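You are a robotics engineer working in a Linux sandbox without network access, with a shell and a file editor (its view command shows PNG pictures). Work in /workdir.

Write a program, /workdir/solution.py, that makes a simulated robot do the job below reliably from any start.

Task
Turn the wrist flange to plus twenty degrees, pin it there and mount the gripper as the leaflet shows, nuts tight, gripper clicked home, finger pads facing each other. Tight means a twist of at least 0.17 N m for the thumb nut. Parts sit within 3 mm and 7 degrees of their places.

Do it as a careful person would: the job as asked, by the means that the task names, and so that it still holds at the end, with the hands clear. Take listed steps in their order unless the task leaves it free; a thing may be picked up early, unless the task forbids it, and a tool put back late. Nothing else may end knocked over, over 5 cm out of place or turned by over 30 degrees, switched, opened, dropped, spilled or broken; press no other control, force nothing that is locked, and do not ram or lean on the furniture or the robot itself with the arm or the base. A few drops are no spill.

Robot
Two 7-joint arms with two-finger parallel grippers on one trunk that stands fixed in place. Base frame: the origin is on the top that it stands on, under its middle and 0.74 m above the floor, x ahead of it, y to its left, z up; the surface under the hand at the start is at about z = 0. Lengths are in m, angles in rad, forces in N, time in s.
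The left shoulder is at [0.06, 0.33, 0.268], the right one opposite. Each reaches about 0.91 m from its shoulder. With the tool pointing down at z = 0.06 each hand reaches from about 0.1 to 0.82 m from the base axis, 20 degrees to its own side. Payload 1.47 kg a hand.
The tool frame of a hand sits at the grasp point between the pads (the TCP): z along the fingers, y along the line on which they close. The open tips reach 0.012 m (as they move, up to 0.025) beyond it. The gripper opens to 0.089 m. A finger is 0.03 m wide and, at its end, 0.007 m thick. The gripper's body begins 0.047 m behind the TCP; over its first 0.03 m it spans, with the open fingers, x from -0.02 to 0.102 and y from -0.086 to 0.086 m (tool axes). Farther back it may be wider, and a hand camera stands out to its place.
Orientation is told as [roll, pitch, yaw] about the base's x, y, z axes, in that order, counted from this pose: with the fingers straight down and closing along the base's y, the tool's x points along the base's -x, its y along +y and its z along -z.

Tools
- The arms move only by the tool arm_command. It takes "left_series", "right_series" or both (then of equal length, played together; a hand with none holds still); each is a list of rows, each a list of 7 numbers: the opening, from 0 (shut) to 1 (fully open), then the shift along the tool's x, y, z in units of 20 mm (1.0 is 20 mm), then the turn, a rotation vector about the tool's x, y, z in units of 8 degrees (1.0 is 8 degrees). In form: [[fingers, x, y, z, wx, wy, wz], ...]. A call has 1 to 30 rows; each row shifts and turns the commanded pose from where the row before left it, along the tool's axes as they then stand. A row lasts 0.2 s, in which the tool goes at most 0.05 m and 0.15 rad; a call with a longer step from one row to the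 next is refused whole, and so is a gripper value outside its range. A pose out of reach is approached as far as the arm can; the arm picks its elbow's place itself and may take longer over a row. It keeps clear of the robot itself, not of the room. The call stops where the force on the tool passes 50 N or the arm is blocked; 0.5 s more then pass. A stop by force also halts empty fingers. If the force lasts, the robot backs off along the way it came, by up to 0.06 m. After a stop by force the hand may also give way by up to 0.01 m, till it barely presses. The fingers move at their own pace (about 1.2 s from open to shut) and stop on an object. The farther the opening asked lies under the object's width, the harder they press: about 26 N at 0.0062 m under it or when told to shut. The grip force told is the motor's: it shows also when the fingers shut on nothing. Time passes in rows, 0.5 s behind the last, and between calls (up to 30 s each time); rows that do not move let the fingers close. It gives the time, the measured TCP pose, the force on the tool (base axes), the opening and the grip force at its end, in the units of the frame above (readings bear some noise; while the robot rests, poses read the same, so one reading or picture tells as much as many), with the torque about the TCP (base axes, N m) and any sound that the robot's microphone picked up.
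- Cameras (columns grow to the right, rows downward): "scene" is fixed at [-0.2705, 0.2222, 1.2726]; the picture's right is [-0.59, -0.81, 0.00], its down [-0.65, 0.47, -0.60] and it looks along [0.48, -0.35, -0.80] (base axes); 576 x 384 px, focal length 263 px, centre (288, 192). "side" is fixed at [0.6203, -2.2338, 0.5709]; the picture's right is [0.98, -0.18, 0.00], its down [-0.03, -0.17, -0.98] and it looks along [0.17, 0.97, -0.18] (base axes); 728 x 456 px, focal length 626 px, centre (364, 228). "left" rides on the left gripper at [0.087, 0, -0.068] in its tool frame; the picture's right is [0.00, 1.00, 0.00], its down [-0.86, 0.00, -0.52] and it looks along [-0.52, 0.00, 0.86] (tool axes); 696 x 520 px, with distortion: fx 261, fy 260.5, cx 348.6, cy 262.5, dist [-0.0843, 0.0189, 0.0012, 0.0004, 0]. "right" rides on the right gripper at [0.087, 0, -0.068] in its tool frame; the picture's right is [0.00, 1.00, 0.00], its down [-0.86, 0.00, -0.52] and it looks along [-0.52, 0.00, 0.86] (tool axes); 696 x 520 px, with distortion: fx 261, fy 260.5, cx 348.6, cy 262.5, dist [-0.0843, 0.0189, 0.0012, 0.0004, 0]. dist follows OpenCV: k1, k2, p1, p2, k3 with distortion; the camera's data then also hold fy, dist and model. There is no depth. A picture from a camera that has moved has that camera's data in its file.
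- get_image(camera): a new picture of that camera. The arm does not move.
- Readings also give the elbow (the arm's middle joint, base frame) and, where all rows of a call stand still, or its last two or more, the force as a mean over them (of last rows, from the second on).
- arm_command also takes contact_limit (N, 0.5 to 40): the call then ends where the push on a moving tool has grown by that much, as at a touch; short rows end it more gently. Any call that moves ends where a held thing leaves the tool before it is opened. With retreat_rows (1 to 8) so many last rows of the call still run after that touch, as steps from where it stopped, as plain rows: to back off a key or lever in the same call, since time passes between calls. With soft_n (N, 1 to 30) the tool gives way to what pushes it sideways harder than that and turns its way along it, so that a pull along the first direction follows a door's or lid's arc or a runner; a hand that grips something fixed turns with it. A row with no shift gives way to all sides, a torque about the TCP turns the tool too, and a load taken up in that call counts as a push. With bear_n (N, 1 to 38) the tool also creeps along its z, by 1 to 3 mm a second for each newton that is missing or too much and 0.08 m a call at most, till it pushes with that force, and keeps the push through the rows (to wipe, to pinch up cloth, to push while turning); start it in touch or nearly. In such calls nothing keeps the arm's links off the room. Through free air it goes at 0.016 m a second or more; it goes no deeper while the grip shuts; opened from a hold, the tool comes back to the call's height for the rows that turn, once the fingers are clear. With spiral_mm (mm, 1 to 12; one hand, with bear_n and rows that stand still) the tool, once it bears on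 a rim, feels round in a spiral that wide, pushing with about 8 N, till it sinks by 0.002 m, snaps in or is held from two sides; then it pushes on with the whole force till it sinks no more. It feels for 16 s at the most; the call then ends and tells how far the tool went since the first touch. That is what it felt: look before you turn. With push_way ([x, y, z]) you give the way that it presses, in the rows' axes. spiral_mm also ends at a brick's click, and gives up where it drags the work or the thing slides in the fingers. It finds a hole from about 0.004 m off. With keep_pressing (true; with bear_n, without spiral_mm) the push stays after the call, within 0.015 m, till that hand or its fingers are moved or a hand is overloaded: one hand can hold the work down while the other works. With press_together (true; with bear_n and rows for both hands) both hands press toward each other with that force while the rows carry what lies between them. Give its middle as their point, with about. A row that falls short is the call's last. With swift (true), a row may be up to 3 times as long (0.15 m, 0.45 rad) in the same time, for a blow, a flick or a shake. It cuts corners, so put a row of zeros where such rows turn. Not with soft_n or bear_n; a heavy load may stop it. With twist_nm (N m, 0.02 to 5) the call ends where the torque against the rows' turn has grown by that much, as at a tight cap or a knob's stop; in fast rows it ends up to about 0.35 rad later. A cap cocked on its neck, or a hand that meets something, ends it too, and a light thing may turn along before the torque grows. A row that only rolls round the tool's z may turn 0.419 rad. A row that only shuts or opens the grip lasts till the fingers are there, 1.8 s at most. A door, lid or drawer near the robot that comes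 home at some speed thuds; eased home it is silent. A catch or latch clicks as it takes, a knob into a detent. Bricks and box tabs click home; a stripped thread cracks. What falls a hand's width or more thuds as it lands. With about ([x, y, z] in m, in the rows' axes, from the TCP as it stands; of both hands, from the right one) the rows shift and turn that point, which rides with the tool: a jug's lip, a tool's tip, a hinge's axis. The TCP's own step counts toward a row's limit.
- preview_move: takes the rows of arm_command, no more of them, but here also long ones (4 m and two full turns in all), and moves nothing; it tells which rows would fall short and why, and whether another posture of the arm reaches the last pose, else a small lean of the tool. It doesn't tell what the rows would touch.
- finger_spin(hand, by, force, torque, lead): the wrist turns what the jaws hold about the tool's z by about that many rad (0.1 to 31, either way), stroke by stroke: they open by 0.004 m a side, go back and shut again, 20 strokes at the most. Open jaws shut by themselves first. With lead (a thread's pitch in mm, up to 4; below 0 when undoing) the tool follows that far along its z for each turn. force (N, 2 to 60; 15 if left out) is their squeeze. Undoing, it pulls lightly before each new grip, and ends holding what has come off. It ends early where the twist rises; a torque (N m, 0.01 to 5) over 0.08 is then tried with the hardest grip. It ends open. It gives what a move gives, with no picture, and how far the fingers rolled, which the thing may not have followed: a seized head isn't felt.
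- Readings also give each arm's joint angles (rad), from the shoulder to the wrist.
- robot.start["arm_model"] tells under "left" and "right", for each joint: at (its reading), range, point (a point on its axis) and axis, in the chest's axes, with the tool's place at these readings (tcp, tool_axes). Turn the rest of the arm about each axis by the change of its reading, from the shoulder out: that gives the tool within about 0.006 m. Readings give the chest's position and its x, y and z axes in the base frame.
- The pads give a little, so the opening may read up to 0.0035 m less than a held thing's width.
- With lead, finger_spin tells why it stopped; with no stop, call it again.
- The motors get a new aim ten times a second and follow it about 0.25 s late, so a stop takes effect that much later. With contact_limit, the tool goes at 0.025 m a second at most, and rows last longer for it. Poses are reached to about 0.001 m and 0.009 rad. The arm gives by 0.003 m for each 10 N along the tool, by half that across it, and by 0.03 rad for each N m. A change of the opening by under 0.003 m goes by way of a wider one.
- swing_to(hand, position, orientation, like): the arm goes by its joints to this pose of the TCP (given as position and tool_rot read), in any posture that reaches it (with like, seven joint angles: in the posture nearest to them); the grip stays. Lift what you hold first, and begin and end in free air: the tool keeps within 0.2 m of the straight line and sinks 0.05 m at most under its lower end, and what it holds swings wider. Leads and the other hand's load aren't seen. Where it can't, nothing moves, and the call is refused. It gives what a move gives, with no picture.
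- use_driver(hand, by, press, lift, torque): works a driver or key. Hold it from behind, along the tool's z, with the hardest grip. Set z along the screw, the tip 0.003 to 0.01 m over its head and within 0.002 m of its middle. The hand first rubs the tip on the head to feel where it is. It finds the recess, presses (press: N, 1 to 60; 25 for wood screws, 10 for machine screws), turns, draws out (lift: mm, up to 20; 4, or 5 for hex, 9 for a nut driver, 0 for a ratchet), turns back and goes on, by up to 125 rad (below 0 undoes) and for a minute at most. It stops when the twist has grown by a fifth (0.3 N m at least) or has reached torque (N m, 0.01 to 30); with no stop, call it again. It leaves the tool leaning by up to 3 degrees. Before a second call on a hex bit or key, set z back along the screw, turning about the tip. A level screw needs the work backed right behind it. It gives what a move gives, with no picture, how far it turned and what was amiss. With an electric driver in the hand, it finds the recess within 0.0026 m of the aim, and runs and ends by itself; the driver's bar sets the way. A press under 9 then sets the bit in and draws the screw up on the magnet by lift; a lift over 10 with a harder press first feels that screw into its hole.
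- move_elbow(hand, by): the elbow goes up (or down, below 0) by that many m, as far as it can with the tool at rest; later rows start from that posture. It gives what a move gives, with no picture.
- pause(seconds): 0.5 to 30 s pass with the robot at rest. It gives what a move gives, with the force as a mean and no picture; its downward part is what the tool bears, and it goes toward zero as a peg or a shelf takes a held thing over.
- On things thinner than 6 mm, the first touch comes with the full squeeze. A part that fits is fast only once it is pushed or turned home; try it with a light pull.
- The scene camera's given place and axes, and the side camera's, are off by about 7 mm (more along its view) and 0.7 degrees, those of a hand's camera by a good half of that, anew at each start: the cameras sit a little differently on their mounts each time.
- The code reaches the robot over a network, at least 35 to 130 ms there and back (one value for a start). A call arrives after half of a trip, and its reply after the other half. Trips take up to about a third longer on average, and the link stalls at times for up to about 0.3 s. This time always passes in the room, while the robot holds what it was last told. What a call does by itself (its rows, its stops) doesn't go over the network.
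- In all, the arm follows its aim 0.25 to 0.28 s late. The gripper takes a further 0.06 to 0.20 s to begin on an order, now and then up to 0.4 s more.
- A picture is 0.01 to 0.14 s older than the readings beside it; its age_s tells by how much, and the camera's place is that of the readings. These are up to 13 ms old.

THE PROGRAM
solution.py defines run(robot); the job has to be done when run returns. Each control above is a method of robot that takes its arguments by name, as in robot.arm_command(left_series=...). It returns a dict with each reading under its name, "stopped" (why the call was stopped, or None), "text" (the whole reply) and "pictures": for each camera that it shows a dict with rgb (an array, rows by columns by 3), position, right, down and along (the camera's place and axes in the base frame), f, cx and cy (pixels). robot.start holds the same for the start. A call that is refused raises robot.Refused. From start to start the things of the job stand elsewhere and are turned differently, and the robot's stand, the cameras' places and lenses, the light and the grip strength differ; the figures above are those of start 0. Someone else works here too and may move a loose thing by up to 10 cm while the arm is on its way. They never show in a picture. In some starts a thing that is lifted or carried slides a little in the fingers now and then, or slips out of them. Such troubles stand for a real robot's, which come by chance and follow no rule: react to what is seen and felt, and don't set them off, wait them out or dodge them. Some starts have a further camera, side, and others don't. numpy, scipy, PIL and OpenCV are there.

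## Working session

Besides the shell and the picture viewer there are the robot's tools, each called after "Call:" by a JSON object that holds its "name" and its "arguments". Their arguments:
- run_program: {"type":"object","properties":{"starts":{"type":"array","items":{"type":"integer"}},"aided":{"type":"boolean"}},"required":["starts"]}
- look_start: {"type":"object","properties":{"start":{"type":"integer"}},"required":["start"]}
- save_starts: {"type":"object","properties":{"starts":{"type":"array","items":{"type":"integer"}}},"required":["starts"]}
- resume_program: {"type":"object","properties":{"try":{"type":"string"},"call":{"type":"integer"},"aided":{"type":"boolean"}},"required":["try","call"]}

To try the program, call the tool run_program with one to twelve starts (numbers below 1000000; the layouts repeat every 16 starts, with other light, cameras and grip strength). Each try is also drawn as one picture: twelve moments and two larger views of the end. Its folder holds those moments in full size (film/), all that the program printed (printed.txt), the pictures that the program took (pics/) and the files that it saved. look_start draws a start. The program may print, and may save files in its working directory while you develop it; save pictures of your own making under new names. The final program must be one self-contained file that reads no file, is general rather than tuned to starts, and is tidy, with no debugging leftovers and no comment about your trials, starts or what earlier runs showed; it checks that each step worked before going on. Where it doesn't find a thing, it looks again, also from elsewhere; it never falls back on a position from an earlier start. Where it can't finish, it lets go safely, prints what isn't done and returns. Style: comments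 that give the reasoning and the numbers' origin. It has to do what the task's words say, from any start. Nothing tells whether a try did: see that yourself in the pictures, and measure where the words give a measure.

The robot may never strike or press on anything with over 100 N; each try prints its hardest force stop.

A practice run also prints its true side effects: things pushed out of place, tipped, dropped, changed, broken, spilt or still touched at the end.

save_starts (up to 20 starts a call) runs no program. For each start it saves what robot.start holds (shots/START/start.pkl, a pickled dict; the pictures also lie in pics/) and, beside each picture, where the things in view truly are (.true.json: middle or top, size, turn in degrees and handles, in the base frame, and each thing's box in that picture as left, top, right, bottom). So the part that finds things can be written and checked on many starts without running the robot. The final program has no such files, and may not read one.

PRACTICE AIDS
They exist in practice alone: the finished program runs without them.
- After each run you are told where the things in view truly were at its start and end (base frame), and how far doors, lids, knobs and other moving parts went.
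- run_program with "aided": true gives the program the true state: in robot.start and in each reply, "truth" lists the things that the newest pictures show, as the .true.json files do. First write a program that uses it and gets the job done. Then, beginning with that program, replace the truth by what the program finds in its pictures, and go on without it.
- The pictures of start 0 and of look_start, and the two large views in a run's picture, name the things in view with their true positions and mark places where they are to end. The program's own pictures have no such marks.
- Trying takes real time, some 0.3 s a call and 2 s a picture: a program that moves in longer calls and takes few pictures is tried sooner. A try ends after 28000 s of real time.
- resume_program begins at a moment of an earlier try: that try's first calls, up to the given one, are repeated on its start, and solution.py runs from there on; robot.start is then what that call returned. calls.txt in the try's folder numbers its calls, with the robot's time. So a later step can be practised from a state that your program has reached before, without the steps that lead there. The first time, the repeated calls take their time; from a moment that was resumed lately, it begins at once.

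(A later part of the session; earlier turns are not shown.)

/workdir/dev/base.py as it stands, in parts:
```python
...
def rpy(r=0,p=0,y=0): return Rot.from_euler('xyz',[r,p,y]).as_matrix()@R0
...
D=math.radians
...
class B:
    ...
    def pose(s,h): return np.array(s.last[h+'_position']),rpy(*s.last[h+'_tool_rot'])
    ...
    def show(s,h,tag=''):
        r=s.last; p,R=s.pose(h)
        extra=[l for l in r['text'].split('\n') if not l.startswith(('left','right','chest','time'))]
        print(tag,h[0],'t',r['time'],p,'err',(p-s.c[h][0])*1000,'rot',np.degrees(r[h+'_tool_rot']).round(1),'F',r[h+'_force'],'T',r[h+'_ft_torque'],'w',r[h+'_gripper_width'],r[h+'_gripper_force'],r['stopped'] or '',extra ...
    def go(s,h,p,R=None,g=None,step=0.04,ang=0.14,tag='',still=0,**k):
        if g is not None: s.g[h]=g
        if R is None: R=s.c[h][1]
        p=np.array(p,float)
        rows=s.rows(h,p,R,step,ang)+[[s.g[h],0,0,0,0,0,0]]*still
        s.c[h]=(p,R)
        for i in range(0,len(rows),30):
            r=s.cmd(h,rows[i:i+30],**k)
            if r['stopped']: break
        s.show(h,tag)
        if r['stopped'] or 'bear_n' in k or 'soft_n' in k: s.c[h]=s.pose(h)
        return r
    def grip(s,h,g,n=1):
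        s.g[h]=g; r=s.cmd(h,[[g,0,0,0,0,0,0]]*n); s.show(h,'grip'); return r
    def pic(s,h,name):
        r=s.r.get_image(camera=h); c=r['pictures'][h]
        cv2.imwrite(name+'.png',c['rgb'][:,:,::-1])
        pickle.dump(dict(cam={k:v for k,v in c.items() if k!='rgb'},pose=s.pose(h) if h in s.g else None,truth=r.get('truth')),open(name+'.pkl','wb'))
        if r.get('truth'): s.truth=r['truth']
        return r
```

```bash
cd /workdir; cut -c1-420 runs/003_start0/printed.txt | head -42
```

```text
 r t 2.6 [ 0.3296 -0.3498  0.2997] err [-0.4  0.2 -0.3] rot [0. 0. 0.] F [-0.2, -0.4, 0.4] T [0.0, 0.02, -0.01] w 0.0889 0.0  
 r t 4.1 [ 0.3296 -0.3498  0.2997] err [-0.4  0.2 -0.3] rot [0. 0. 0.] F [0.4, -0.7, 1.1] T [0.01, -0.02, 0.02] w 0.0889 0.0  
 l t 5.3 [0.3298 0.1802 0.3003] err [-0.2  0.2  0.3] rot [ 0.  -0.2  0. ] F [-0.5, -0.3, 0.5] T [-0.02, -0.03, -0.03] w 0.0888 0.0  
 l t 7.6 [0.2811 0.0105 0.1601] err [1.1 0.5 0.1] rot [0. 0. 0.] F [-0.2, 0.5, 0.1] T [0.01, 0.0, 0.0] w 0.0888 0.0  
 l t 9.3 [0.3311 0.0097 0.1602] err [ 1.1 -0.3  0.2] rot [0. 0. 0.] F [0.8, -0.3, 0.1] T [0.03, 0.03, 0.01] w 0.0888 0.2  
 l t 12.2 [0.2806 0.0104 0.1601] err [0.6 0.4 0.1] rot [  0.    0.2 -59.9] F [0.2, 0.6, -1.1] T [0.01, 0.0, 0.01] w 0.0888 0.0  
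 l t 13.9 [ 0.3045 -0.0337  0.1608] err [-0.5    -0.3987  0.8   ] rot [  0.    0.2 -59.9] F [0.5, -0.4, 0.2] T [0.03, 0.01, 0.0] w 0.0888 0.1  
 l t 16.1 [0.2846 0.0024 0.16  ] err [ 4.6 -7.6  0. ] rot [   0.    -0.1 -108.6] F [-0.4, 0.1, -1.2] T [-0.01, -0.01, -0.01] w 0.0888 0.1  
 l t 17.7 [ 0.2678 -0.0451  0.16  ] err [ 12.8    -11.7987   0.    ] rot [   0.2    0.1 -108.6] F [-0.1, 0.3, -0.3] T [0.0, -0.02, -0.02] w 0.0888 0.0  
 l t 21.3 [0.2444 0.1527 0.2007] err [-25.6 -12.3   0.7] rot [-0.2 -0.1 11.3] F [0.2, 0.3, -0.5] T [-0.04, -0.01, 0.02] w 0.0888 0.0  
 l t 23.1 [0.2437 0.1533 0.0864] err [-26.3 -11.7   1.4] rot [ 0.1  0.  11.4] F [0.2, -0.1, 0.1] T [-0.04, -0.01, 0.02] w 0.0888 0.0  
 l t 24.7 [0.2926 0.1631 0.0869] err [-27.4  -1.9   1.9] rot [ 0.1  0.  11.3] F [0.3, -0.1, 0.7] T [0.0, 0.01, 0.02] w 0.0888 0.0  
 l t 28.4 [0.2435 0.1526 0.0865] err [-26.5 -12.4   1.5] rot [ -0.1   0.1 -78.7] F [-0.9, -0.4, 0.6] T [0.02, 0.01, 0.02] w 0.0888 0.2  
 l t 30.0 [0.2531 0.1031 0.0878] err [-16.9 -11.9   2.8] rot [ -0.1   0.1 -78.7] F [0.1, -0.4, -0.6] T [0.01, -0.01, 0.01] w 0.0888 0.0  
 l t 31.6 [0.3147 0.1394 0.0868] err [-22.3   1.4   1.8] rot [ -0.1   0.1 -78.7] F [0.0, -0.5, 0.0] T [-0.02, -0.02, 0.02] w 0.0888 0.1  
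 l t 33.3 [0.3247 0.0901 0.0868] err [-12.3   2.1   1.8] rot [ -0.1   0.1 -78.7] F [-0.1, 0.4, 0.6] T [0.01, 0.04, -0.01] w 0.0888 0.1  
 l t 36.9 [0.3147 0.1389 0.0868] err [-22.3   0.9   1.8] rot [ 0.1 -0.3 11.5] F [0.9, 0.7, 0.1] T [0.03, 0.0, 0.01] w 0.0888 0.0  
 l t 38.6 [0.3645 0.149  0.0865] err [-22.5  11.    1.5] rot [ 0.1 -0.1 11.5] F [0.2, 0.2, 0.2] T [-0.01, 0.0, 0.01] w 0.0888 0.1  
 l t 41.6 [0.1714 0.1219 0.1508] err [-21.6 -28.1   0.8] rot [  0.1   0.  -78.9] F [-0.5, 0.2, -1.0] T [-0.02, -0.01, 0.01] w 0.0888 0.0  
 l t 43.2 [0.1798 0.0811 0.0854] err [-13.2 -25.9   0.4] rot [  0.    0.1 -78.8] F [-0.3, 0.5, -0.1] T [-0.03, 0.01, 0.01] w 0.0888 0.2  
 l t 44.2 [0.18   0.0793 0.0848] err [-13.   22.3  -0.2] rot [  0.9   1.2 -76.7] F [0.4, 2.5, 0.2] T [-0.02, -0.05, 0.09] w 0.0888 0.2 stopped in row 2 (left hand): the force on the tool passed its limit at 55 N (the readings are from after the stop); the commanded pose is now the measured one ['stops so far: 1, the hardest at 55 N', 'stopped in row 2 (left hand): the force on the tool passed its limit at 55 N (the r
 l t 46.0 [0.1889 0.104  0.0846] err [-4.1 -3.  -0.4] rot [   1.3    1.  -105.2] F [0.4, 0.8, 0.8] T [-0.02, 0.03, -0.01] w 0.0888 0.1 stopped in row 6 (left hand): the force on the tool passed its limit at 56 N (the readings are from after the stop); the commanded pose is now the measured one ['stops so far: 2, the hardest at 56 N', 'stopped in row 6 (left hand): the force on the tool passed its limit at 56 N (the r
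 l t 47.1 [0.1911 0.108  0.0848] err [41.4013 26.     -0.2   ] rot [   1.     1.6 -111.1] F [0.6, 1.2, 1.2] T [-0.04, 0.0, 0.05] w 0.0888 0.1 stopped in row 3 (left hand): the force on the tool passed its limit at 51 N (the readings are from after the stop); the commanded pose is now the measured one ['stops so far: 3, the hardest at 56 N', 'stopped in row 3 (left hand): the force on the tool passed its limit at 51 N
 l t 47.9 [0.1834 0.1125 0.0843] err [ 88.4 -70.5  14.3] rot [   1.1    1.9 -116.4] F [-0.6, 0.4, -0.5] T [-0.02, 0.0, -0.03] w 0.0888 0.1  ['stops so far: 3, the hardest at 56 N']
 l t 49.6 [0.1609 0.0697 0.0829] err [ 115.9 -113.3   12.9] rot [   1.4    2.1 -116.2] F [-3.8, 4.2, 3.2] T [-0.1, -0.16, 0.18] w 0.0886 0.0  ['stops so far: 3, the hardest at 56 N']
 l t 51.8 [0.1836 0.1136 0.0843] err [ 88.6 -69.4  14.3] rot [  2.1   0.8 -76.2] F [0.0, -0.5, -0.1] T [0.0, -0.01, 0.0] w 0.0889 0.0  ['stops so far: 3, the hardest at 56 N']
 l t 53.4 [0.1917 0.0756 0.0825] err [135.0022 -75.2606  12.5   ] rot [  2.8   1.  -73.1] F [-5.0, 40.9, 7.9] T [-0.5, -0.37, 1.89] w 0.0889 0.2  ['stops so far: 3, the hardest at 56 N']
 l t 55.3 [0.1892 0.2088 0.21  ] err [-60.8 -41.2 -40. ] rot [  2.2  -0.6 -42.2] F [-0.1, -0.1, 0.1] T [-0.02, -0.01, 0.02] w 0.0889 0.1  ['stops so far: 3, the hardest at 56 N']
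 l t 56.0 [0.1893 0.2089 0.2098] err [-140.7 -141.1  -90.2] rot [  2.3  -0.4 -42.2] F [-0.7, -0.3, 0.4] T [0.0, 0.0, -0.01] w 0.0889 0.0  ['stops so far: 3, the hardest at 56 N']
 r t 57.6 [ 0.3761 -0.2381  0.1496] err [-1.9  0.9 -0.4] rot [-0.2  0.3  0. ] F [-0.2, 0.1, -1.3] T [-0.01, -0.02, 0.02] w 0.0889 0.1  ['stops so far: 3, the hardest at 56 N']
 r t 59.1 [ 0.377  -0.2384  0.0909] err [-1.   0.6  0.9] rot [0. 0. 0.] F [0.4, 0.4, -0.2] T [0.02, -0.04, 0.01] w 0.0889 0.1  ['stops so far: 3, the hardest at 56 N']
 r t 61.5 [ 0.4267 -0.2398  0.0895] err [-1.3 -0.8 -0.5] rot [0. 0. 0.] F [-0.1, 0.5, 0.1] T [0.02, -0.01, 0.02] w 0.0889 0.1  ['stops so far: 3, the hardest at 56 N']
 r t 64.4 [ 0.3773 -0.2397  0.0894] err [-0.7 -0.7 -0.6] rot [ 0.  0. 60.] F [-0.4, -0.1, -0.6] T [0.02, 0.01, -0.01] w 0.0889 0.1  ['stops so far: 3, the hardest at 56 N']
 r t 66.0 [ 0.4016 -0.1961  0.0887] err [-1.4    -0.4013 -1.3   ] rot [ 0.  0. 60.] F [0.1, -0.2, -0.4] T [-0.01, -0.01, 0.0] w 0.0889 0.0  ['stops so far: 3, the hardest at 56 N']
 r t 67.2 [ 0.3965 -0.2046  0.0899] err [18.5 34.4 -0.1] rot [ 0.1 -0.5 71.8] F [0.3, 0.3, -0.6] T [-0.01, 0.06, -0.02] w 0.0889 0.0  ['stops so far: 3, the hardest at 56 N']
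 r t 68.9 [ 0.4111 -0.1558  0.0898] err [58.1    39.8987 -0.2   ] rot [ 0.   0.  71.9] F [0.2, 0.4, 0.2] T [0.03, 0.0, -0.03] w 0.0889 0.1  ['stops so far: 3, the hardest at 56 N']
 r t 69.7 [ 0.4101 -0.1586  0.0895] err [32.1 80.4 -0.5] rot [ 0.   0.1 75.5] F [0.2, 0.9, 0.3] T [-0.03, -0.03, -0.01] w 0.0889 0.2  ['stops so far: 3, the hardest at 56 N']
 r t 71.3 [ 0.4223 -0.1102  0.0899] err [ 94.3 128.8  -0.1] rot [ 0.   0.  75.5] F [-1.1, -0.2, -0.2] T [0.02, -0.03, 0.03] w 0.0889 0.0  ['stops so far: 3, the hardest at 56 N']
 r t 72.2 [ 0.4221 -0.1133  0.0901] err [ 44.1 125.7   0.1] rot [ 0.1 -0.1 78.6] F [-1.0, 1.1, 0.3] T [0.02, 0.01, 0.01] w 0.0889 0.1  ['stops so far: 3, the hardest at 56 N']
 r t 73.8 [ 0.432  -0.0647  0.0904] err [ 79.     217.6013   0.4   ] rot [ 0.   0.1 78.9] F [-0.3, 0.9, 1.2] T [-0.02, 0.02, 0.0] w 0.0889 0.1  ['stops so far: 3, the hardest at 56 N']
 r t 74.8 [ 0.4443 -0.0812  0.0876] err [126.3 111.8   2.6] rot [ 0.   0.1 78.4] F [-0.5, -0.1, 0.6] T [0.0, 0.0, -0.01] w 0.0889 0.1  ['stops so far: 3, the hardest at 56 N']
 r t 76.4 [ 0.4553 -0.0318  0.0868] err [162.3    204.5013   1.8   ] rot [ 0.   0.1 78.4] F [-0.6, 0.0, 0.5] T [0.0, -0.02, -0.03] w 0.0889 0.0  ['stops so far: 3, the hardest at 56 N']
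```

```bash
cd /workdir; cat > dev/mont.py <<'E'
import sys,cv2,numpy as np
# mont.py out cols scale [crop=x0,y0,x1,y1] files...
out,cols,sc=sys.argv[1],int(sys.argv[2]),float(sys.argv[3]); fs=sys.argv[4:]; crop=None; ims=[]
for f in fs:
    if f.startswith('crop='): crop=[int(v) for v in f[5:].split(',')]; continue
    im=cv2.imread(f)
    if crop: im=im[crop[1]:crop[3],crop[0]:crop[2]]
    im=cv2.resize(im,None,fx=sc,fy=sc,interpolation=cv2.INTER_CUBIC if sc>1 else cv2.INTER_AREA)
    cv2.putText(im,'/'.join(f.split('/')[-3:]).replace('runs/','').replace('pics/','')[:-4],(3,12),0,0.4,(0,255,255),1)
    ims.append(im)
H=max(i.shape[0] for i in ims);W=max(i.shape[1] for i in ims)
ims=[cv2.copyMakeBorder(i,0,H-i.shape[0],0,W-i.shape[1],0) for i in ims]
while len(ims)%cols: ims.append(ims[0]*0)
cv2.imwrite(out,np.vstack([np.hstack(ims[i:i+cols]) for i in range(0,len(ims),cols)]))
E
cd runs/003_start0; python3 ../../dev/mont.py ../../v/a.png 2 1.6 crop=120,0,580,400 flange_0a.png flange_-60a.png flange_-60b.png flange_-120b.png
```

```text
(no output)
```

View /workdir/v/a.png

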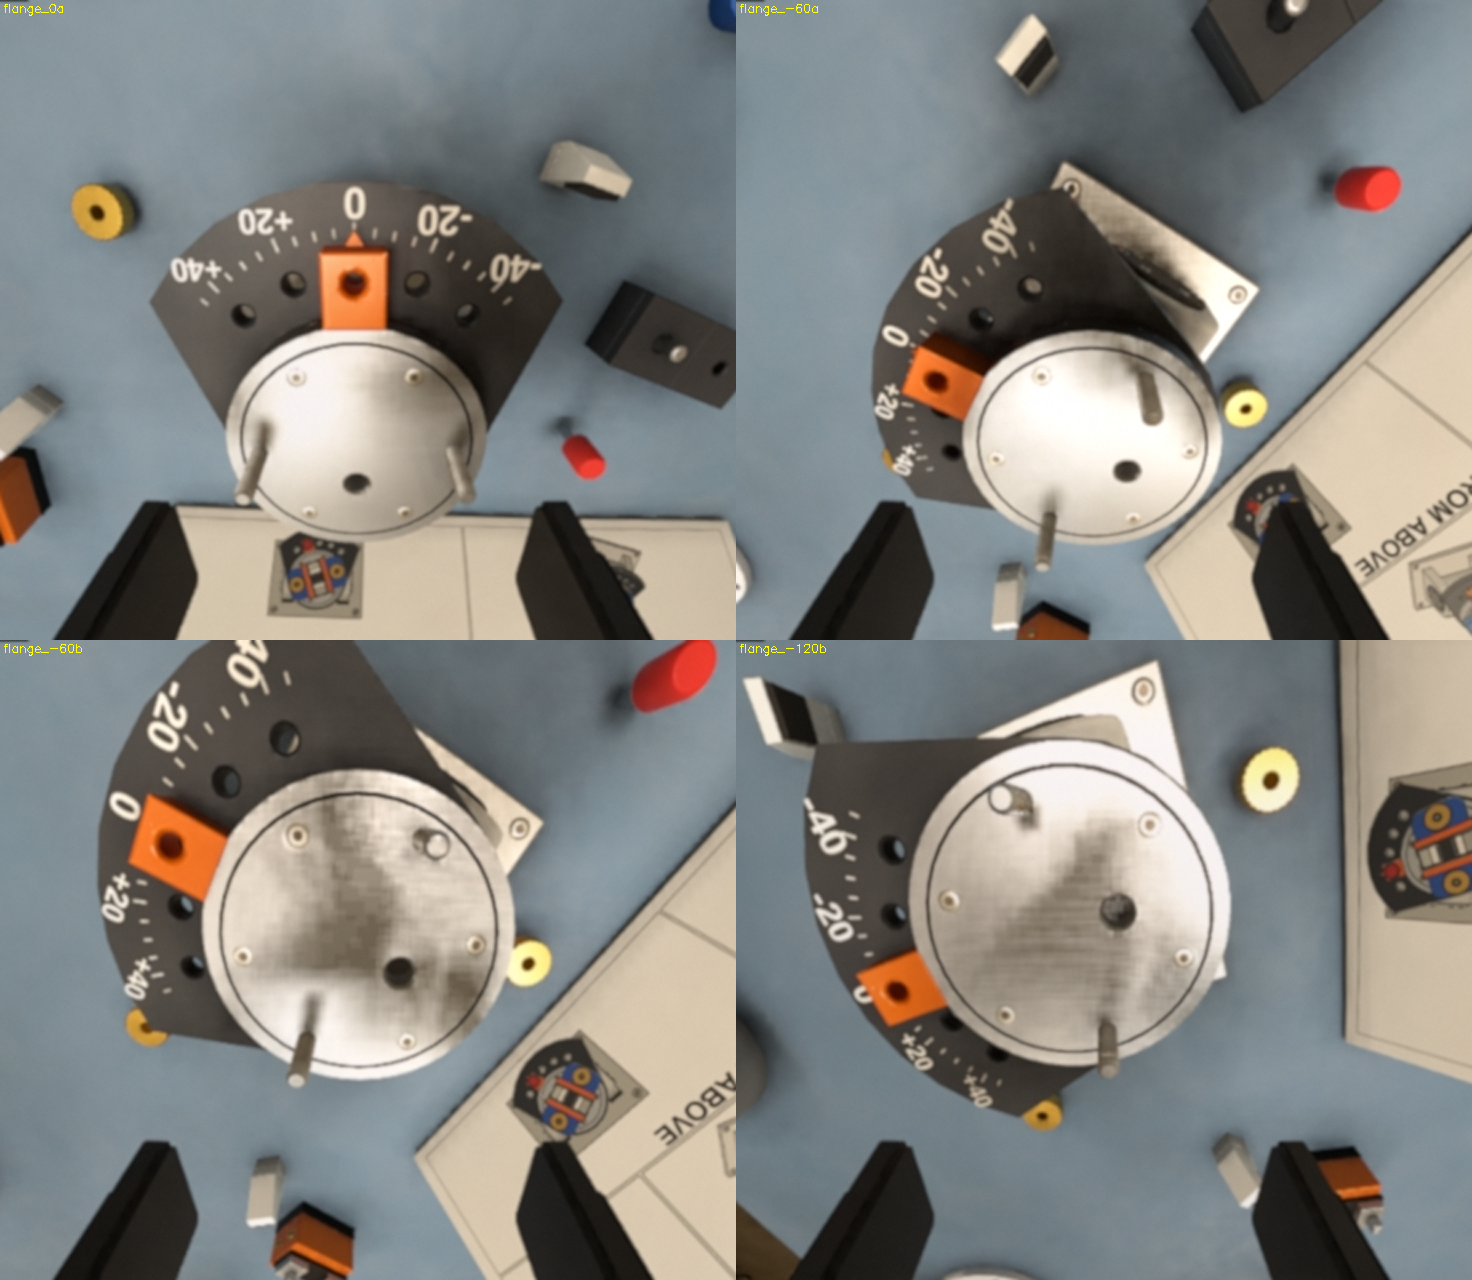

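```bash
cd /workdir; python3 - <<'E'
s=open('dev/base.py').read()
s=s.replace("""if not l.startswith(('left','right','chest','time'))]""","""if not l.startswith(('left_','right_','chest','time','stops so','left joints allow','right joints allow')) and l!=r['stopped']]""")
s=s.replace("""        if r['stopped'] or 'bear_n' in k""","""        e=np.linalg.norm(s.pose(h)[0]-p); ea=Rot.from_matrix(s.pose(h)[1].T@R).magnitude()
        if not k and (e>0.008 or ea>0.05): print(r['text']); raise RuntimeError('short')
        if r['stopped'] or 'bear_n' in k""")
s=s.replace("""    def grip(""","""    def turn(s,h,p,y0,y1):
        n=max(1,math.ceil(abs(y1-y0)/120)); p0=s.c[h][0]
        for i in range(1,n+1): s.go(h,p0+(np.array(p)-p0)*i/n,rpy(0,0,D(y0+(y1-y0)*i/n)))
    def grip(""")
open('dev/base.py','w').write(s)
E
cat dev/base.py > solution.py; cat >> solution.py <<'E'
def run(robot):
    b=B(robot)
    b.go('right',[0.33,-0.35,0.3],rpy())
    b.go('left',[0.33,0.18,0.3],rpy())
    R=rpy(0,0,D(20)); P=np.array([0.28,0.01,0.17])
    b.go('left',P,R)
    rng=np.random.default_rng(0)
    for i in range(5):
        b.go('left',P+rng.uniform(-.05,.05,3)+[0,0,.05],R); b.go('left',P,R,tag='back'); b.go('left',P,R,tag='still')
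    for ax in range(3):
      for d in [.3,.6,.9,1.2,1.5,1.2,.9,.6,.3,0]:
        b.go('left',P+np.eye(3)[ax]*d/1000,R,tag=f'small {ax} {d}')
    print(robot.preview_move(left_series=[[1,0,0,0,0,0,10],[1,0,0,0,0,0,10]]))
    print(robot.preview_move(left_series=[[1,0,0,0,0,0,-10],[1,0,0,0,0,0,-10]]))
    def views(h,name,c,z,yaws):
        for y in yaws:
            R=rpy(0,0,D(y))
            p=np.array([c[0],c[1],z])+R[:,0]*0.01
            b.go(h,p,R,still=1); b.pic(h,f'{name}_{y}a')
            p=np.array([c[0],c[1],z])-R[:,0]*0.04
            b.go(h,p,R,still=1); b.pic(h,f'{name}_{y}b')
    b.go('left',[0.27,0.165,0.2],rpy())
    views('left','dowel',[0.27,0.165],0.07,[0,-60])
    views('left','pin',[0.337,0.138],0.07,[-45])
    b.go('left',[0.193,0.15,0.2],rpy(0,0,D(0)))
    b.go('left',[0.095,0.183,0.2],rpy(0,0,D(90)))
    views('left','plate',[0.095,0.183],0.05,[90,135])
    b.go('left',[0.12,0.183,0.2],rpy(0,0,D(135)))
    b.go('left',[0.33,0.35,0.3],rpy())
    b.go('right',[0.378,-0.239,0.15],rpy())
    views('right','grip',[0.378,-0.239],0.085,[20,-20,-60])
    b.go('right',[0.318,-0.193,0.085],rpy(0,0,D(-60)))
    views('right','fingerb',[0.318,-0.193],0.08,[0,-45,-90,-135,-180,-225,-270])
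    views('right','grip',[0.378,-0.239],0.085,[-240,-195])
    b.go('right',[0.209,-0.13,0.16],rpy(0,0,D(-200)))
    views('right','nut',[0.209,-0.111],0.06,[-240])
    b.go('right',[0.3,-0.3,0.25],rpy(0,0,D(-200)))
E
```

```text
(no output)
```

Call:
{"name": "run_program", "arguments": {"starts": [0], "aided": true}}

```text
start 0: the program crashed; ended at 60 s after 66 calls; force stops 0; side effects: none; picture: runs/004_start0/film.png
truly, at the start (base frame, m): index pin middle [0.337, 0.138, 0.024], turned -129.0 degrees; dowel middle [0.27, 0.165, 0.033], turned -109.0 degrees; adapter plate middle [0.095, 0.183, 0.011], turned -6.0 degrees; gripper finger middle [0.193, 0.107, 0.024], turned -105.0 degrees; gripper finger middle [0.318, -0.193, 0.024], turned -137.0 degrees; thumb nut middle [0.371, 0.025, 0.01], turned -166.0 degrees; thumb nut middle [0.209, -0.111, 0.01], turned 178.0 degrees; air gripper middle [0.378, -0.239, 0.03], turned 79.0 degrees; leaflet middle [0.507, 0.078, 0.133], turned -93.0 degrees; wrist flange middle [0.277, 0.01, 0.102], turned to -0.0 degrees (shut -45.0, open 45.0); pin block middle [0.276, 0.183, 0.015], turned -109.0 degrees
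truly, at the end (base frame, m): index pin middle [0.337, 0.138, 0.024], turned -129.0 degrees; dowel middle [0.27, 0.165, 0.033], turned -109.0 degrees; adapter plate middle [0.095, 0.183, 0.011], turned -6.0 degrees; gripper finger middle [0.193, 0.107, 0.024], turned -105.0 degrees; gripper finger middle [0.318, -0.193, 0.024], turned -137.0 degrees; thumb nut middle [0.371, 0.025, 0.01], turned -166.0 degrees; thumb nut middle [0.209, -0.111, 0.01], turned 178.0 degrees; air gripper middle [0.378, -0.239, 0.03], turned 79.0 degrees; pin block middle [0.276, 0.183, 0.015], turned -109.0 degrees; wrist flange middle [0.277, 0.01, 0.102], turned to -0.0 degrees (shut -45.0, open 45.0); leaflet middle [0.507, 0.078, 0.133], turned -93.0 degrees
truly, parts that move: wrist flange turns from -45 (shut) to 45 (open) degrees: -0 at the start, -0 to -0 on the way, -0 at the end
51.5 [0.3305 0.145  0.0701] err [ 0.5711 -0.0711  0.1   ] rot [  0.2   0.1 -45.1] F [0.7, 0.1, -0.5] T [-0.02, -0.01, -0.01] w 0.0888 0.0  
 l t 52.8 [0.3654 0.1091 0.0698] err [ 0.1157 -0.6157 -0.2   ] rot [  0.2   0.1 -45.1] F [0.4, 0.1, -0.1] T [0.02, -0.02, -0.01] w 0.0888 0.0  
 l t 54.8 [0.1929 0.1495 0.2005] err [-0.1 -0.5  0.5] rot [ 0.1 -0.1  0. ] F [-0.2, -0.3, -0.3] T [-0.01, 0.02, 0.0] w 0.0888 0.2  
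 l t 57.7 [0.0955 0.1832 0.2004] err [0.5 0.2 0.4] rot [-0.1 -0.2 90.3] F [0.2, -0.5, 0.8] T [0.0, -0.02, 0.02] w 0.0888 0.0  
 l t 60.1 [0.0939 0.1737 0.0699] err [-1.1  0.7 19.9] rot [ 0.2 -0.2 90.1] F [0.3, 0.0, -0.3] T [0.04, -0.04, 0.01] w 0.0888 0.1  ['left hand out of reach, approached as far as the arm can: row 4 (row 4: joint 2, 4 at its end (1 is at the shoulder); short by 0.019 m and 0.0 rad)']
time: 60.1
left_position: [0.0939, 0.1737, 0.0699]
left_tool_rot: [0.003, -0.003, 1.573]
left_force: [0.3, 0.0, -0.3]
left_ft_torque: [0.04, -0.04, 0.01]
left_gripper_width: 0.0888
left_gripper_force: 0.1
left_joint angles: [2.18, -2.016, -1.328, 3.161, -1.316, 2.012, 0.632]
left_elbow: [0.2569, 0.5201, 0.151]
left hand out of reach, approached as far as the arm can: row 4 (row 4: joint 2, 4 at its end (1 is at the shoulder); short by 0.019 m and 0.0 rad)
right_position: [0.3298, -0.3496, 0.3003]
right_tool_rot: [0.0, 0.0, 0.0]
right_force: [-0.3, 1.0, -0.3]
right_ft_torque: [0.02, -0.02, 0.0]
right_gripper_width: 0.0889
right_gripper_force: 0.1
right_joint angles: [0.773, -0.908, -0.552, 2.423, -0.426, 1.55, -2.719]
right_elbow: [-0.0659, -0.493, 0.4864]
left joints allow a turn about the tool's z of: [2.443, -2.443]
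chest position: [-0.0001, -0.0001, 0.2681]
chest axes: [[1.0, 0.0, 0.0], [0.0, 1.0, 0.0], [0.0, 0.0, 1.0]]
Traceback (most recent call last):
  File "solution.py", line 84, in run
    views('left','plate',[0.095,0.183],0.05,[90,135])
    ~~~~~^^^^^^^^^^^^^^^^^^^^^^^^^^^^^^^^^^^^^^^^^^^^
  File "solution.py", line 76, in views
    b.go(h,p,R,still=1); b.pic(h,f'{name}_{y}a')
    ~~~~^^^^^^^^^^^^^^^
  File "solution.py", line 44, in go
    if not k and (e>0.008 or ea>0.05): print(r['text']); raise RuntimeError('short')
                                                         ^^^^^^^^^^^^^^^^^^^^^^^^^^^
RuntimeError: short
```

```bash
cd /workdir; sed 's/ F \[.*\] w / w /' runs/004_start0/printed.txt | cut -c1-700 | head -52; tail -25 runs/004_start0/printed.txt | cut -c1-300
```

```text
 r t 2.6 [ 0.3295 -0.3496  0.3005] err [-0.5  0.4  0.5] rot [0. 0. 0.] w 0.0889 0.0  
 l t 3.9 [0.3299 0.1807 0.3001] err [-0.1  0.7  0.1] rot [ 0.  -0.1  0. ] w 0.0888 0.1  
 l t 5.8 [0.2805 0.0098 0.169 ] err [ 0.5 -0.2 -1. ] rot [ 0.2 -0.2 19.9] w 0.0888 0.0  
 l t 6.5 [ 0.2945 -0.0137  0.1733] err [ 0.8038 -0.6787 -0.7974] rot [ 0.2 -0.1 20. ] w 0.0888 0.0  
back l t 7.3 [0.2802 0.0097 0.1691] err [ 0.2 -0.3 -0.9] rot [ 0.  -0.2 19.9] w 0.0888 0.0  
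still l t 8.0 [0.2802 0.0097 0.1688] err [ 0.2 -0.3 -1.2] rot [ 0.1 -0.2 19.9] w 0.0888 0.0  
 l t 9.2 [0.2312 0.0426 0.2617] err [-0.4528  1.273   0.4244] rot [-0.1 -0.3 19.9] w 0.0888 0.1  
back l t 10.4 [0.2801 0.0102 0.1702] err [0.1 0.2 0.2] rot [ 0.3 -0.1 19.9] w 0.0888 0.0  
still l t 11.1 [0.2796 0.0103 0.1701] err [-0.4  0.3  0.1] rot [ 0.1 -0.2 19.9] w 0.0888 0.0  
 l t 12.1 [0.2906 0.0338 0.2244] err [-0.0636  0.8503  0.0375] rot [ 0.  -0.2 19.9] w 0.0888 0.0  
back l t 13.0 [0.2795 0.0102 0.171 ] err [-0.5  0.2  1. ] rot [ 0.1  0.  19.9] w 0.0888 0.1  
still l t 13.8 [0.2796 0.0109 0.17  ] err [-0.4  0.9  0. ] rot [-0.1  0.1 19.9] w 0.0888 0.0  
 l t 14.8 [0.3228 0.0422 0.1725] err [-0.7072  0.6146  2.2261] rot [-0.1  0.2 19.9] w 0.0888 0.1  
back l t 15.7 [0.2793 0.0103 0.1704] err [-0.7  0.3  0.4] rot [ 0.  0. 20.] w 0.0888 0.2  
still l t 16.5 [0.2798 0.0103 0.1707] err [-0.2  0.3  0.7] rot [-0.1  0.1 20. ] w 0.0888 0.1  
 l t 17.6 [ 0.3153 -0.036   0.2419] err [-0.4404  0.6414 -1.0655] rot [ 0.   0.1 19.9] w 0.0888 0.0  
back l t 18.8 [0.2804 0.0099 0.1697] err [ 0.4 -0.1 -0.3] rot [-0.2  0.  19.9] w 0.0888 0.1  
still l t 19.5 [0.2805 0.01   0.1695] err [ 0.5  0.  -0.5] rot [-0.1  0.1 19.9] w 0.0888 0.1  
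small 0 0.3 l t 20.3 [0.2805 0.01   0.1695] err [ 0.2  0.  -0.5] rot [-0.1  0.1 19.9] w 0.0888 0.1  
small 0 0.6 l t 21.1 [0.2805 0.01   0.1695] err [-0.1  0.  -0.5] rot [-0.1  0.1 19.9] w 0.0888 0.1  
small 0 0.9 l t 21.8 [0.2805 0.01   0.1695] err [-0.4  0.  -0.5] rot [-0.1  0.1 19.9] w 0.0888 0.0  
small 0 1.2 l t 22.6 [0.2812 0.0097 0.1694] err [ 0.  -0.3 -0.6] rot [-0.1  0.1 19.9] w 0.0888 0.0  
small 0 1.5 l t 23.3 [0.2812 0.0097 0.1695] err [-0.3 -0.3 -0.5] rot [-0.1  0.1 19.9] w 0.0888 0.0  
small 0 1.2 l t 24.1 [0.2815 0.0104 0.1695] err [ 0.3  0.4 -0.5] rot [-0.1  0.1 19.9] w 0.0888 0.0  
small 0 0.9 l t 24.9 [0.2803 0.0103 0.1696] err [-0.6  0.3 -0.4] rot [-0.1  0.1 19.9] w 0.0888 0.1  
small 0 0.6 l t 25.6 [0.2803 0.0103 0.1695] err [-0.3  0.3 -0.5] rot [-0.1  0.1 19.9] w 0.0888 0.0  
small 0 0.3 l t 26.4 [0.2803 0.0103 0.1695] err [-0.   0.3 -0.5] rot [-0.1  0.1 19.9] w 0.0888 0.1  
small 0 0 l t 27.1 [0.2803 0.0103 0.1695] err [ 0.3  0.3 -0.5] rot [-0.1  0.1 19.9] w 0.0888 0.2  
small 1 0.3 l t 27.9 [0.2803 0.0103 0.1695] err [ 0.3  0.  -0.5] rot [-0.1  0.1 19.9] w 0.0888 0.0  
small 1 0.6 l t 28.6 [0.2795 0.0107 0.1699] err [-0.5  0.1 -0.1] rot [-0.1  0.1 19.9] w 0.0888 0.0  
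small 1 0.9 l t 29.4 [0.2806 0.0114 0.17  ] err [0.6 0.5 0. ] rot [-0.1  0.1 19.9] w 0.0888 0.0  
small 1 1.2 l t 30.2 [0.2805 0.0114 0.17  ] err [0.5 0.2 0. ] rot [-0.1  0.1 19.9] w 0.0888 0.0  
small 1 1.5 l t 30.9 [0.2805 0.0114 0.17  ] err [ 0.5 -0.1  0. ] rot [-0.1  0.1 19.9] w 0.0888 0.0  
small 1 1.2 l t 31.7 [0.2805 0.0114 0.17  ] err [0.5 0.2 0. ] rot [-0.1  0.1 19.9] w 0.0888 0.0  
small 1 0.9 l t 32.5 [0.2805 0.0114 0.17  ] err [0.5 0.5 0. ] rot [-0.1  0.1 19.9] w 0.0888 0.0  
small 1 0.6 l t 33.2 [0.28   0.0104 0.1698] err [ 0.  -0.2 -0.2] rot [-0.1  0.1 19.9] w 0.0888 0.1  
small 1 0.3 l t 34.0 [0.28   0.0105 0.1697] err [ 0.   0.2 -0.3] rot [-0.1  0.1 19.9] w 0.0888 0.2  
small 1 0 l t 34.7 [0.28   0.0105 0.1698] err [ 0.   0.5 -0.2] rot [-0.1  0.1 19.9] w 0.0888 0.0  
small 2 0.3 l t 35.5 [0.2802 0.0106 0.1711] err [0.2 0.6 0.8] rot [-0.1  0.1 19.9] w 0.0888 0.1  
small 2 0.6 l t 36.2 [0.2802 0.0106 0.171 ] err [0.2 0.6 0.4] rot [-0.1  0.1 19.9] w 0.0888 0.1  
small 2 0.9 l t 37.0 [0.2802 0.0106 0.171 ] err [0.2 0.6 0.1] rot [-0.1  0.1 19.9] w 0.0888 0.2  
small 2 1.2 l t 37.8 [0.2802 0.0106 0.171 ] err [ 0.2  0.6 -0.2] rot [-0.1  0.1 19.9] w 0.0888 0.1  
small 2 1.5 l t 38.5 [0.2799 0.0105 0.1719] err [-0.1  0.5  0.4] rot [-0.1  0.1 19.9] w 0.0888 0.1  
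small 2 1.2 l t 39.3 [0.2803 0.0106 0.1708] err [ 0.3  0.6 -0.4] rot [-0.1  0.1 19.9] w 0.0888 0.0  
small 2 0.9 l t 40.0 [0.2803 0.0107 0.1709] err [ 0.3  0.7 -0. ] rot [-0.1  0.1 19.9] w 0.0888 0.0  
small 2 0.6 l t 40.8 [0.2803 0.0106 0.1709] err [0.3 0.6 0.3] rot [-0.1  0.1 19.9] w 0.0888 0.1  
small 2 0.3 l t 41.6 [0.2803 0.0106 0.1709] err [0.3 0.6 0.6] rot [-0.1  0.1 19.9] w 0.0888 0.0  
small 2 0 l t 42.3 [0.28   0.0105 0.1697] err [ 0.   0.5 -0.3] rot [-0.1  0.1 19.9] w 0.0888 0.1  
{'stopped': None, 'text': 'left hand would fall short: row 2 (row 2: joint 2, 7 at its end (1 is at the shoulder); short by 0.001 m and 0.524 rad; another posture of the arm reaches the last pose)', 'left hand would fall short': 'row 2 (row 2: joint 2, 7 at its end (1 is at the shoulder); short by 0.001 m and 0.524 rad; another posture of the arm reaches the last pose)', 'truth': [{'name': 'index pin', 'centre': [0.337, 0.138, 0.024], 'size': [0.017, 0.017, 0.047], 'yaw': -129.0, 'tilt': 0, 'foot_top_z': [0.0, 0.047]}, {'name': 'dowel', 'centre': [0.27, 0.165, 0.033], 'size': [0.008, 0.008, 0.022], 'yaw': -109.0, 'tilt': 0, 'foot_top_z': [0.022, 0.044]}, {'name': 'adapter plate', 'centre': [
{'stopped': None, 'text': 'every row is in reach', 'every row is in reach': '', 'truth': [{'name': 'index pin', 'centre': [0.337, 0.138, 0.024], 'size': [0.017, 0.017, 0.047], 'yaw': -129.0, 'tilt': 0, 'foot_top_z': [0.0, 0.047]}, {'name': 'dowel', 'centre': [0.27, 0.165, 0.033], 'size': [0.008, 0.008, 0.022], 'yaw': -109.0, 'tilt': 0, 'foot_top_z': [0.022, 0.044]}, {'name': 'adapter plate', 'centre': [0.095, 0.183, 0.011], 'size': [0.09, 0.048, 0.021], 'yaw': -6.0, 'tilt': 0, 'foot_top_z': [0.0, 0.021]}, {'name': 'gripper finger', 'centre': [0.193, 0.107, 0.024], 'size': [0.018, 0.019, 0.048], 'yaw':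 -105.0, 'tilt': 0, 'foot_top_z': [0.0, 0.048]}, {'name': 'gripper finger', 'centre': [0.318
 l t 43.8 [0.2693 0.165  0.1994] err [-0.7  0.  -0.6] rot [-0.1  0.1  0. ] w 0.0888 0.1  
 l t 45.3 [0.2601 0.1657 0.0702] err [0.1 0.7 0.2] rot [0.1 0.  0. ] w 0.0888 0.0  
right_tool_rot: [0.0, 0.0, 0.0]
right_force: [-0.3, 1.0, -0.3]
right_ft_torque: [0.02, -0.02, 0.0]
right_gripper_width: 0.0889
right_gripper_force: 0.1
right_joint angles: [0.773, -0.908, -0.552, 2.423, -0.426, 1.55, -2.719]
right_elbow: [-0.0659, -0.493, 0.4864]
left joints allow a turn about the tool's z of: [2.443, -2.443]
chest position: [-0.0001, -0.0001, 0.2681]
chest axes: [[1.0, 0.0, 0.0], [0.0, 1.0, 0.0], [0.0, 0.0, 1.0]]
Traceback (most recent call last):
  File "solution.py", line 84, in run
    views('left','plate',[0.095,0.183],0.05,[90,135])
    ~~~~~^^^^^^^^^^^^^^^^^^^^^^^^^^^^^^^^^^^^^^^^^^^^
  File "solution.py", line 76, in views
    b.go(h,p,R,still=1); b.pic(h,f'{name}_{y}a')
    ~~~~^^^^^^^^^^^^^^^
  File "solution.py", line 44, in go
    if not k and (e>0.008 or ea>0.05): print(r['text']); raise RuntimeError('short')
                                                         ^^^^^^^^^^^^^^^^^^^^^^^^^^^
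RuntimeError: short
```

```bash
cd /workdir; cat dev/base.py > solution.py; cat >> solution.py <<'E'
def run(robot):
    b=B(robot)
    B.show=lambda *a:None
    b.go('right',[0.33,-0.35,0.3],rpy())
    b.go('left',[0.33,0.18,0.3],rpy())
    def views(h,name,c,z,yaws):
        for y in yaws:
            R=rpy(0,0,D(y))
            p=np.array([c[0],c[1],z])+R[:,0]*0.01
            b.go(h,p,R,still=1); b.pic(h,f'{name}_{y}a')
            p=np.array([c[0],c[1],z])-R[:,0]*0.04
            b.go(h,p,R,still=1); b.pic(h,f'{name}_{y}b')
    b.go('left',[0.193,0.15,0.2],rpy(0,0,D(0)))
    b.go('left',[0.12,0.16,0.2],rpy(0,0,D(0)))
    views('left','plate',[0.115,0.16],0.07,[0,-40])
    b.go('left',[0.12,0.16,0.2],rpy(0,0,D(0)))
    b.go('left',[0.33,0.35,0.3],rpy())
    b.go('right',[0.378,-0.239,0.15],rpy())
    views('right','grip',[0.378,-0.239],0.085,[20,-20,-60])
    b.go('right',[0.318,-0.193,0.085],rpy(0,0,D(-60)))
    views('right','fingerb',[0.318,-0.193],0.08,[0,-45,-90,-135,-180,-225,-270])
    views('right','grip',[0.378,-0.239],0.085,[-240,-195])
    b.go('right',[0.209,-0.13,0.16],rpy(0,0,D(-200)))
    views('right','nut',[0.209,-0.111],0.06,[-240])
    b.go('right',[0.3,-0.2,0.25],rpy(0,0,D(-200))); b.pic('right','ov0')
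    b.go('right',[0.25,0.0,0.35],rpy(0,0,D(-180))); b.pic('right','ov1')
    b.go('right',[0.25,0.0,0.25],rpy(0,D(-45),D(-180))); b.pic('right','ov2')
    b.go('right',[0.25,-0.1,0.3],rpy(0,0,D(-250)))
    b.go('right',[0.28,-0.10,0.12],rpy(0,D(-25),D(-270))); b.pic('right','ov3')
E
```

```text
(no output)
```

Call:
{"name": "run_program", "arguments": {"starts": [0], "aided": true}}

```text
start 0: the program crashed; ended at 67 s after 68 calls; force stops 0; side effects: none; picture: runs/005_start0/film.png
truly, at the start (base frame, m): index pin middle [0.337, 0.138, 0.024], turned -129.0 degrees; dowel middle [0.27, 0.165, 0.033], turned -109.0 degrees; adapter plate middle [0.095, 0.183, 0.011], turned -6.0 degrees; gripper finger middle [0.193, 0.107, 0.024], turned -105.0 degrees; gripper finger middle [0.318, -0.193, 0.024], turned -137.0 degrees; thumb nut middle [0.371, 0.025, 0.01], turned -166.0 degrees; thumb nut middle [0.209, -0.111, 0.01], turned 178.0 degrees; air gripper middle [0.378, -0.239, 0.03], turned 79.0 degrees; leaflet middle [0.507, 0.078, 0.133], turned -93.0 degrees; wrist flange middle [0.277, 0.01, 0.102], turned to -0.0 degrees (shut -45.0, open 45.0); pin block middle [0.276, 0.183, 0.015], turned -109.0 degrees
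truly, at the end (base frame, m): index pin middle [0.337, 0.138, 0.024], turned -129.0 degrees; adapter plate middle [0.095, 0.183, 0.011], turned -6.0 degrees; gripper finger middle [0.193, 0.107, 0.024], turned -105.0 degrees; gripper finger middle [0.318, -0.193, 0.024], turned -137.0 degrees; thumb nut middle [0.371, 0.025, 0.01], turned -166.0 degrees; thumb nut middle [0.209, -0.111, 0.01], turned 178.0 degrees; air gripper middle [0.378, -0.239, 0.03], turned 79.0 degrees; wrist flange middle [0.277, 0.01, 0.102], turned to -0.0 degrees (shut -45.0, open 45.0); pin block middle [0.276, 0.183, 0.015], turned -109.0 degrees; leaflet middle [0.507, 0.078, 0.133], turned -93.0 degrees
truly, parts that move: wrist flange turns from -45 (shut) to 45 (open) degrees: -0 at the start, -0 to -0 on the way, -0 at the end
time: 66.6
left_position: [0.3298, 0.3497, 0.3012]
left_tool_rot: [-0.005, -0.002, -0.002]
left_force: [0.1, 0.2, -1.0]
left_ft_torque: [0.02, -0.04, -0.02]
left_gripper_width: 0.0888
left_gripper_force: 0.1
left_joint angles: [1.962, -1.747, -0.565, 2.276, -0.916, 2.41, -1.841]
left_elbow: [0.1998, 0.5917, 0.2598]
right_position: [0.1959, -0.0894, 0.0594]
right_tool_rot: [-0.002, -0.037, 2.002]
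right_force: [21.9, -36.7, 8.6]
right_ft_torque: [1.44, 0.17, -2.23]
right_gripper_width: 0.0891
right_gripper_force: 1.1
right_joint angles: [0.581, -0.363, 0.555, 2.927, 0.426, 0.543, 1.88]
right_elbow: [-0.0095, -0.3418, 0.5555]
right joints allow a turn about the tool's z of: [1.745, -5.934]
chest position: [-0.0001, -0.0, 0.2681]
chest axes: [[1.0, 0.0, 0.0], [0.0, 1.0, 0.0], [0.0, 0.0, 1.0]]
Traceback (most recent call last):
  File "solution.py", line 81, in run
    views('right','nut',[0.209,-0.111],0.06,[-240])
    ~~~~~^^^^^^^^^^^^^^^^^^^^^^^^^^^^^^^^^^^^^^^^^^
  File "solution.py", line 69, in views
    b.go(h,p,R,still=1); b.pic(h,f'{name}_{y}b')
    ~~~~^^^^^^^^^^^^^^^
  File "solution.py", line 44, in go
    if not k and (e>0.008 or ea>0.05): print(r['text']); raise RuntimeError('short')
                                                         ^^^^^^^^^^^^^^^^^^^^^^^^^^^
RuntimeError: short
```

```bash
cd /workdir/runs/005_start0; python3 ../../dev/mont.py ../../v/a.png 4 1.7 crop=230,130,470,370 grip_20a.png grip_-60a.png grip_-240a.png grip_-195a.png crop=230,50,470,290 grip_20b.png grip_-60b.png grip_-240b.png grip_-195b.png; python3 ../../dev/mont.py ../../v/b.png 7 2 crop=290,150,410,330 fingerb_0a.png fingerb_-45a.png fingerb_-90a.png fingerb_-135a.png fingerb_-180a.png fingerb_-225a.png fingerb_-270a.png crop=290,130,410,270 fingerb_0b.png fingerb_-45b.png fingerb_-90b.png fingerb_-135b.png fingerb_-180b.png fingerb_-225b.png fingerb_-270b.png;  python3 ../../dev/mont.py ../../v/c.png 4 1.7 crop=250,70,490,320 plate_0a.png plate_0b.png plate_-40a.png nut_-240a.png crop=230,90,470,340 ../004_start0/dowel_0a.png ../004_start0/dowel_-60b.png ../004_start0/pin_-45a.png ../004_start0/pin_-45b.png
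```

```text
(no output)
```

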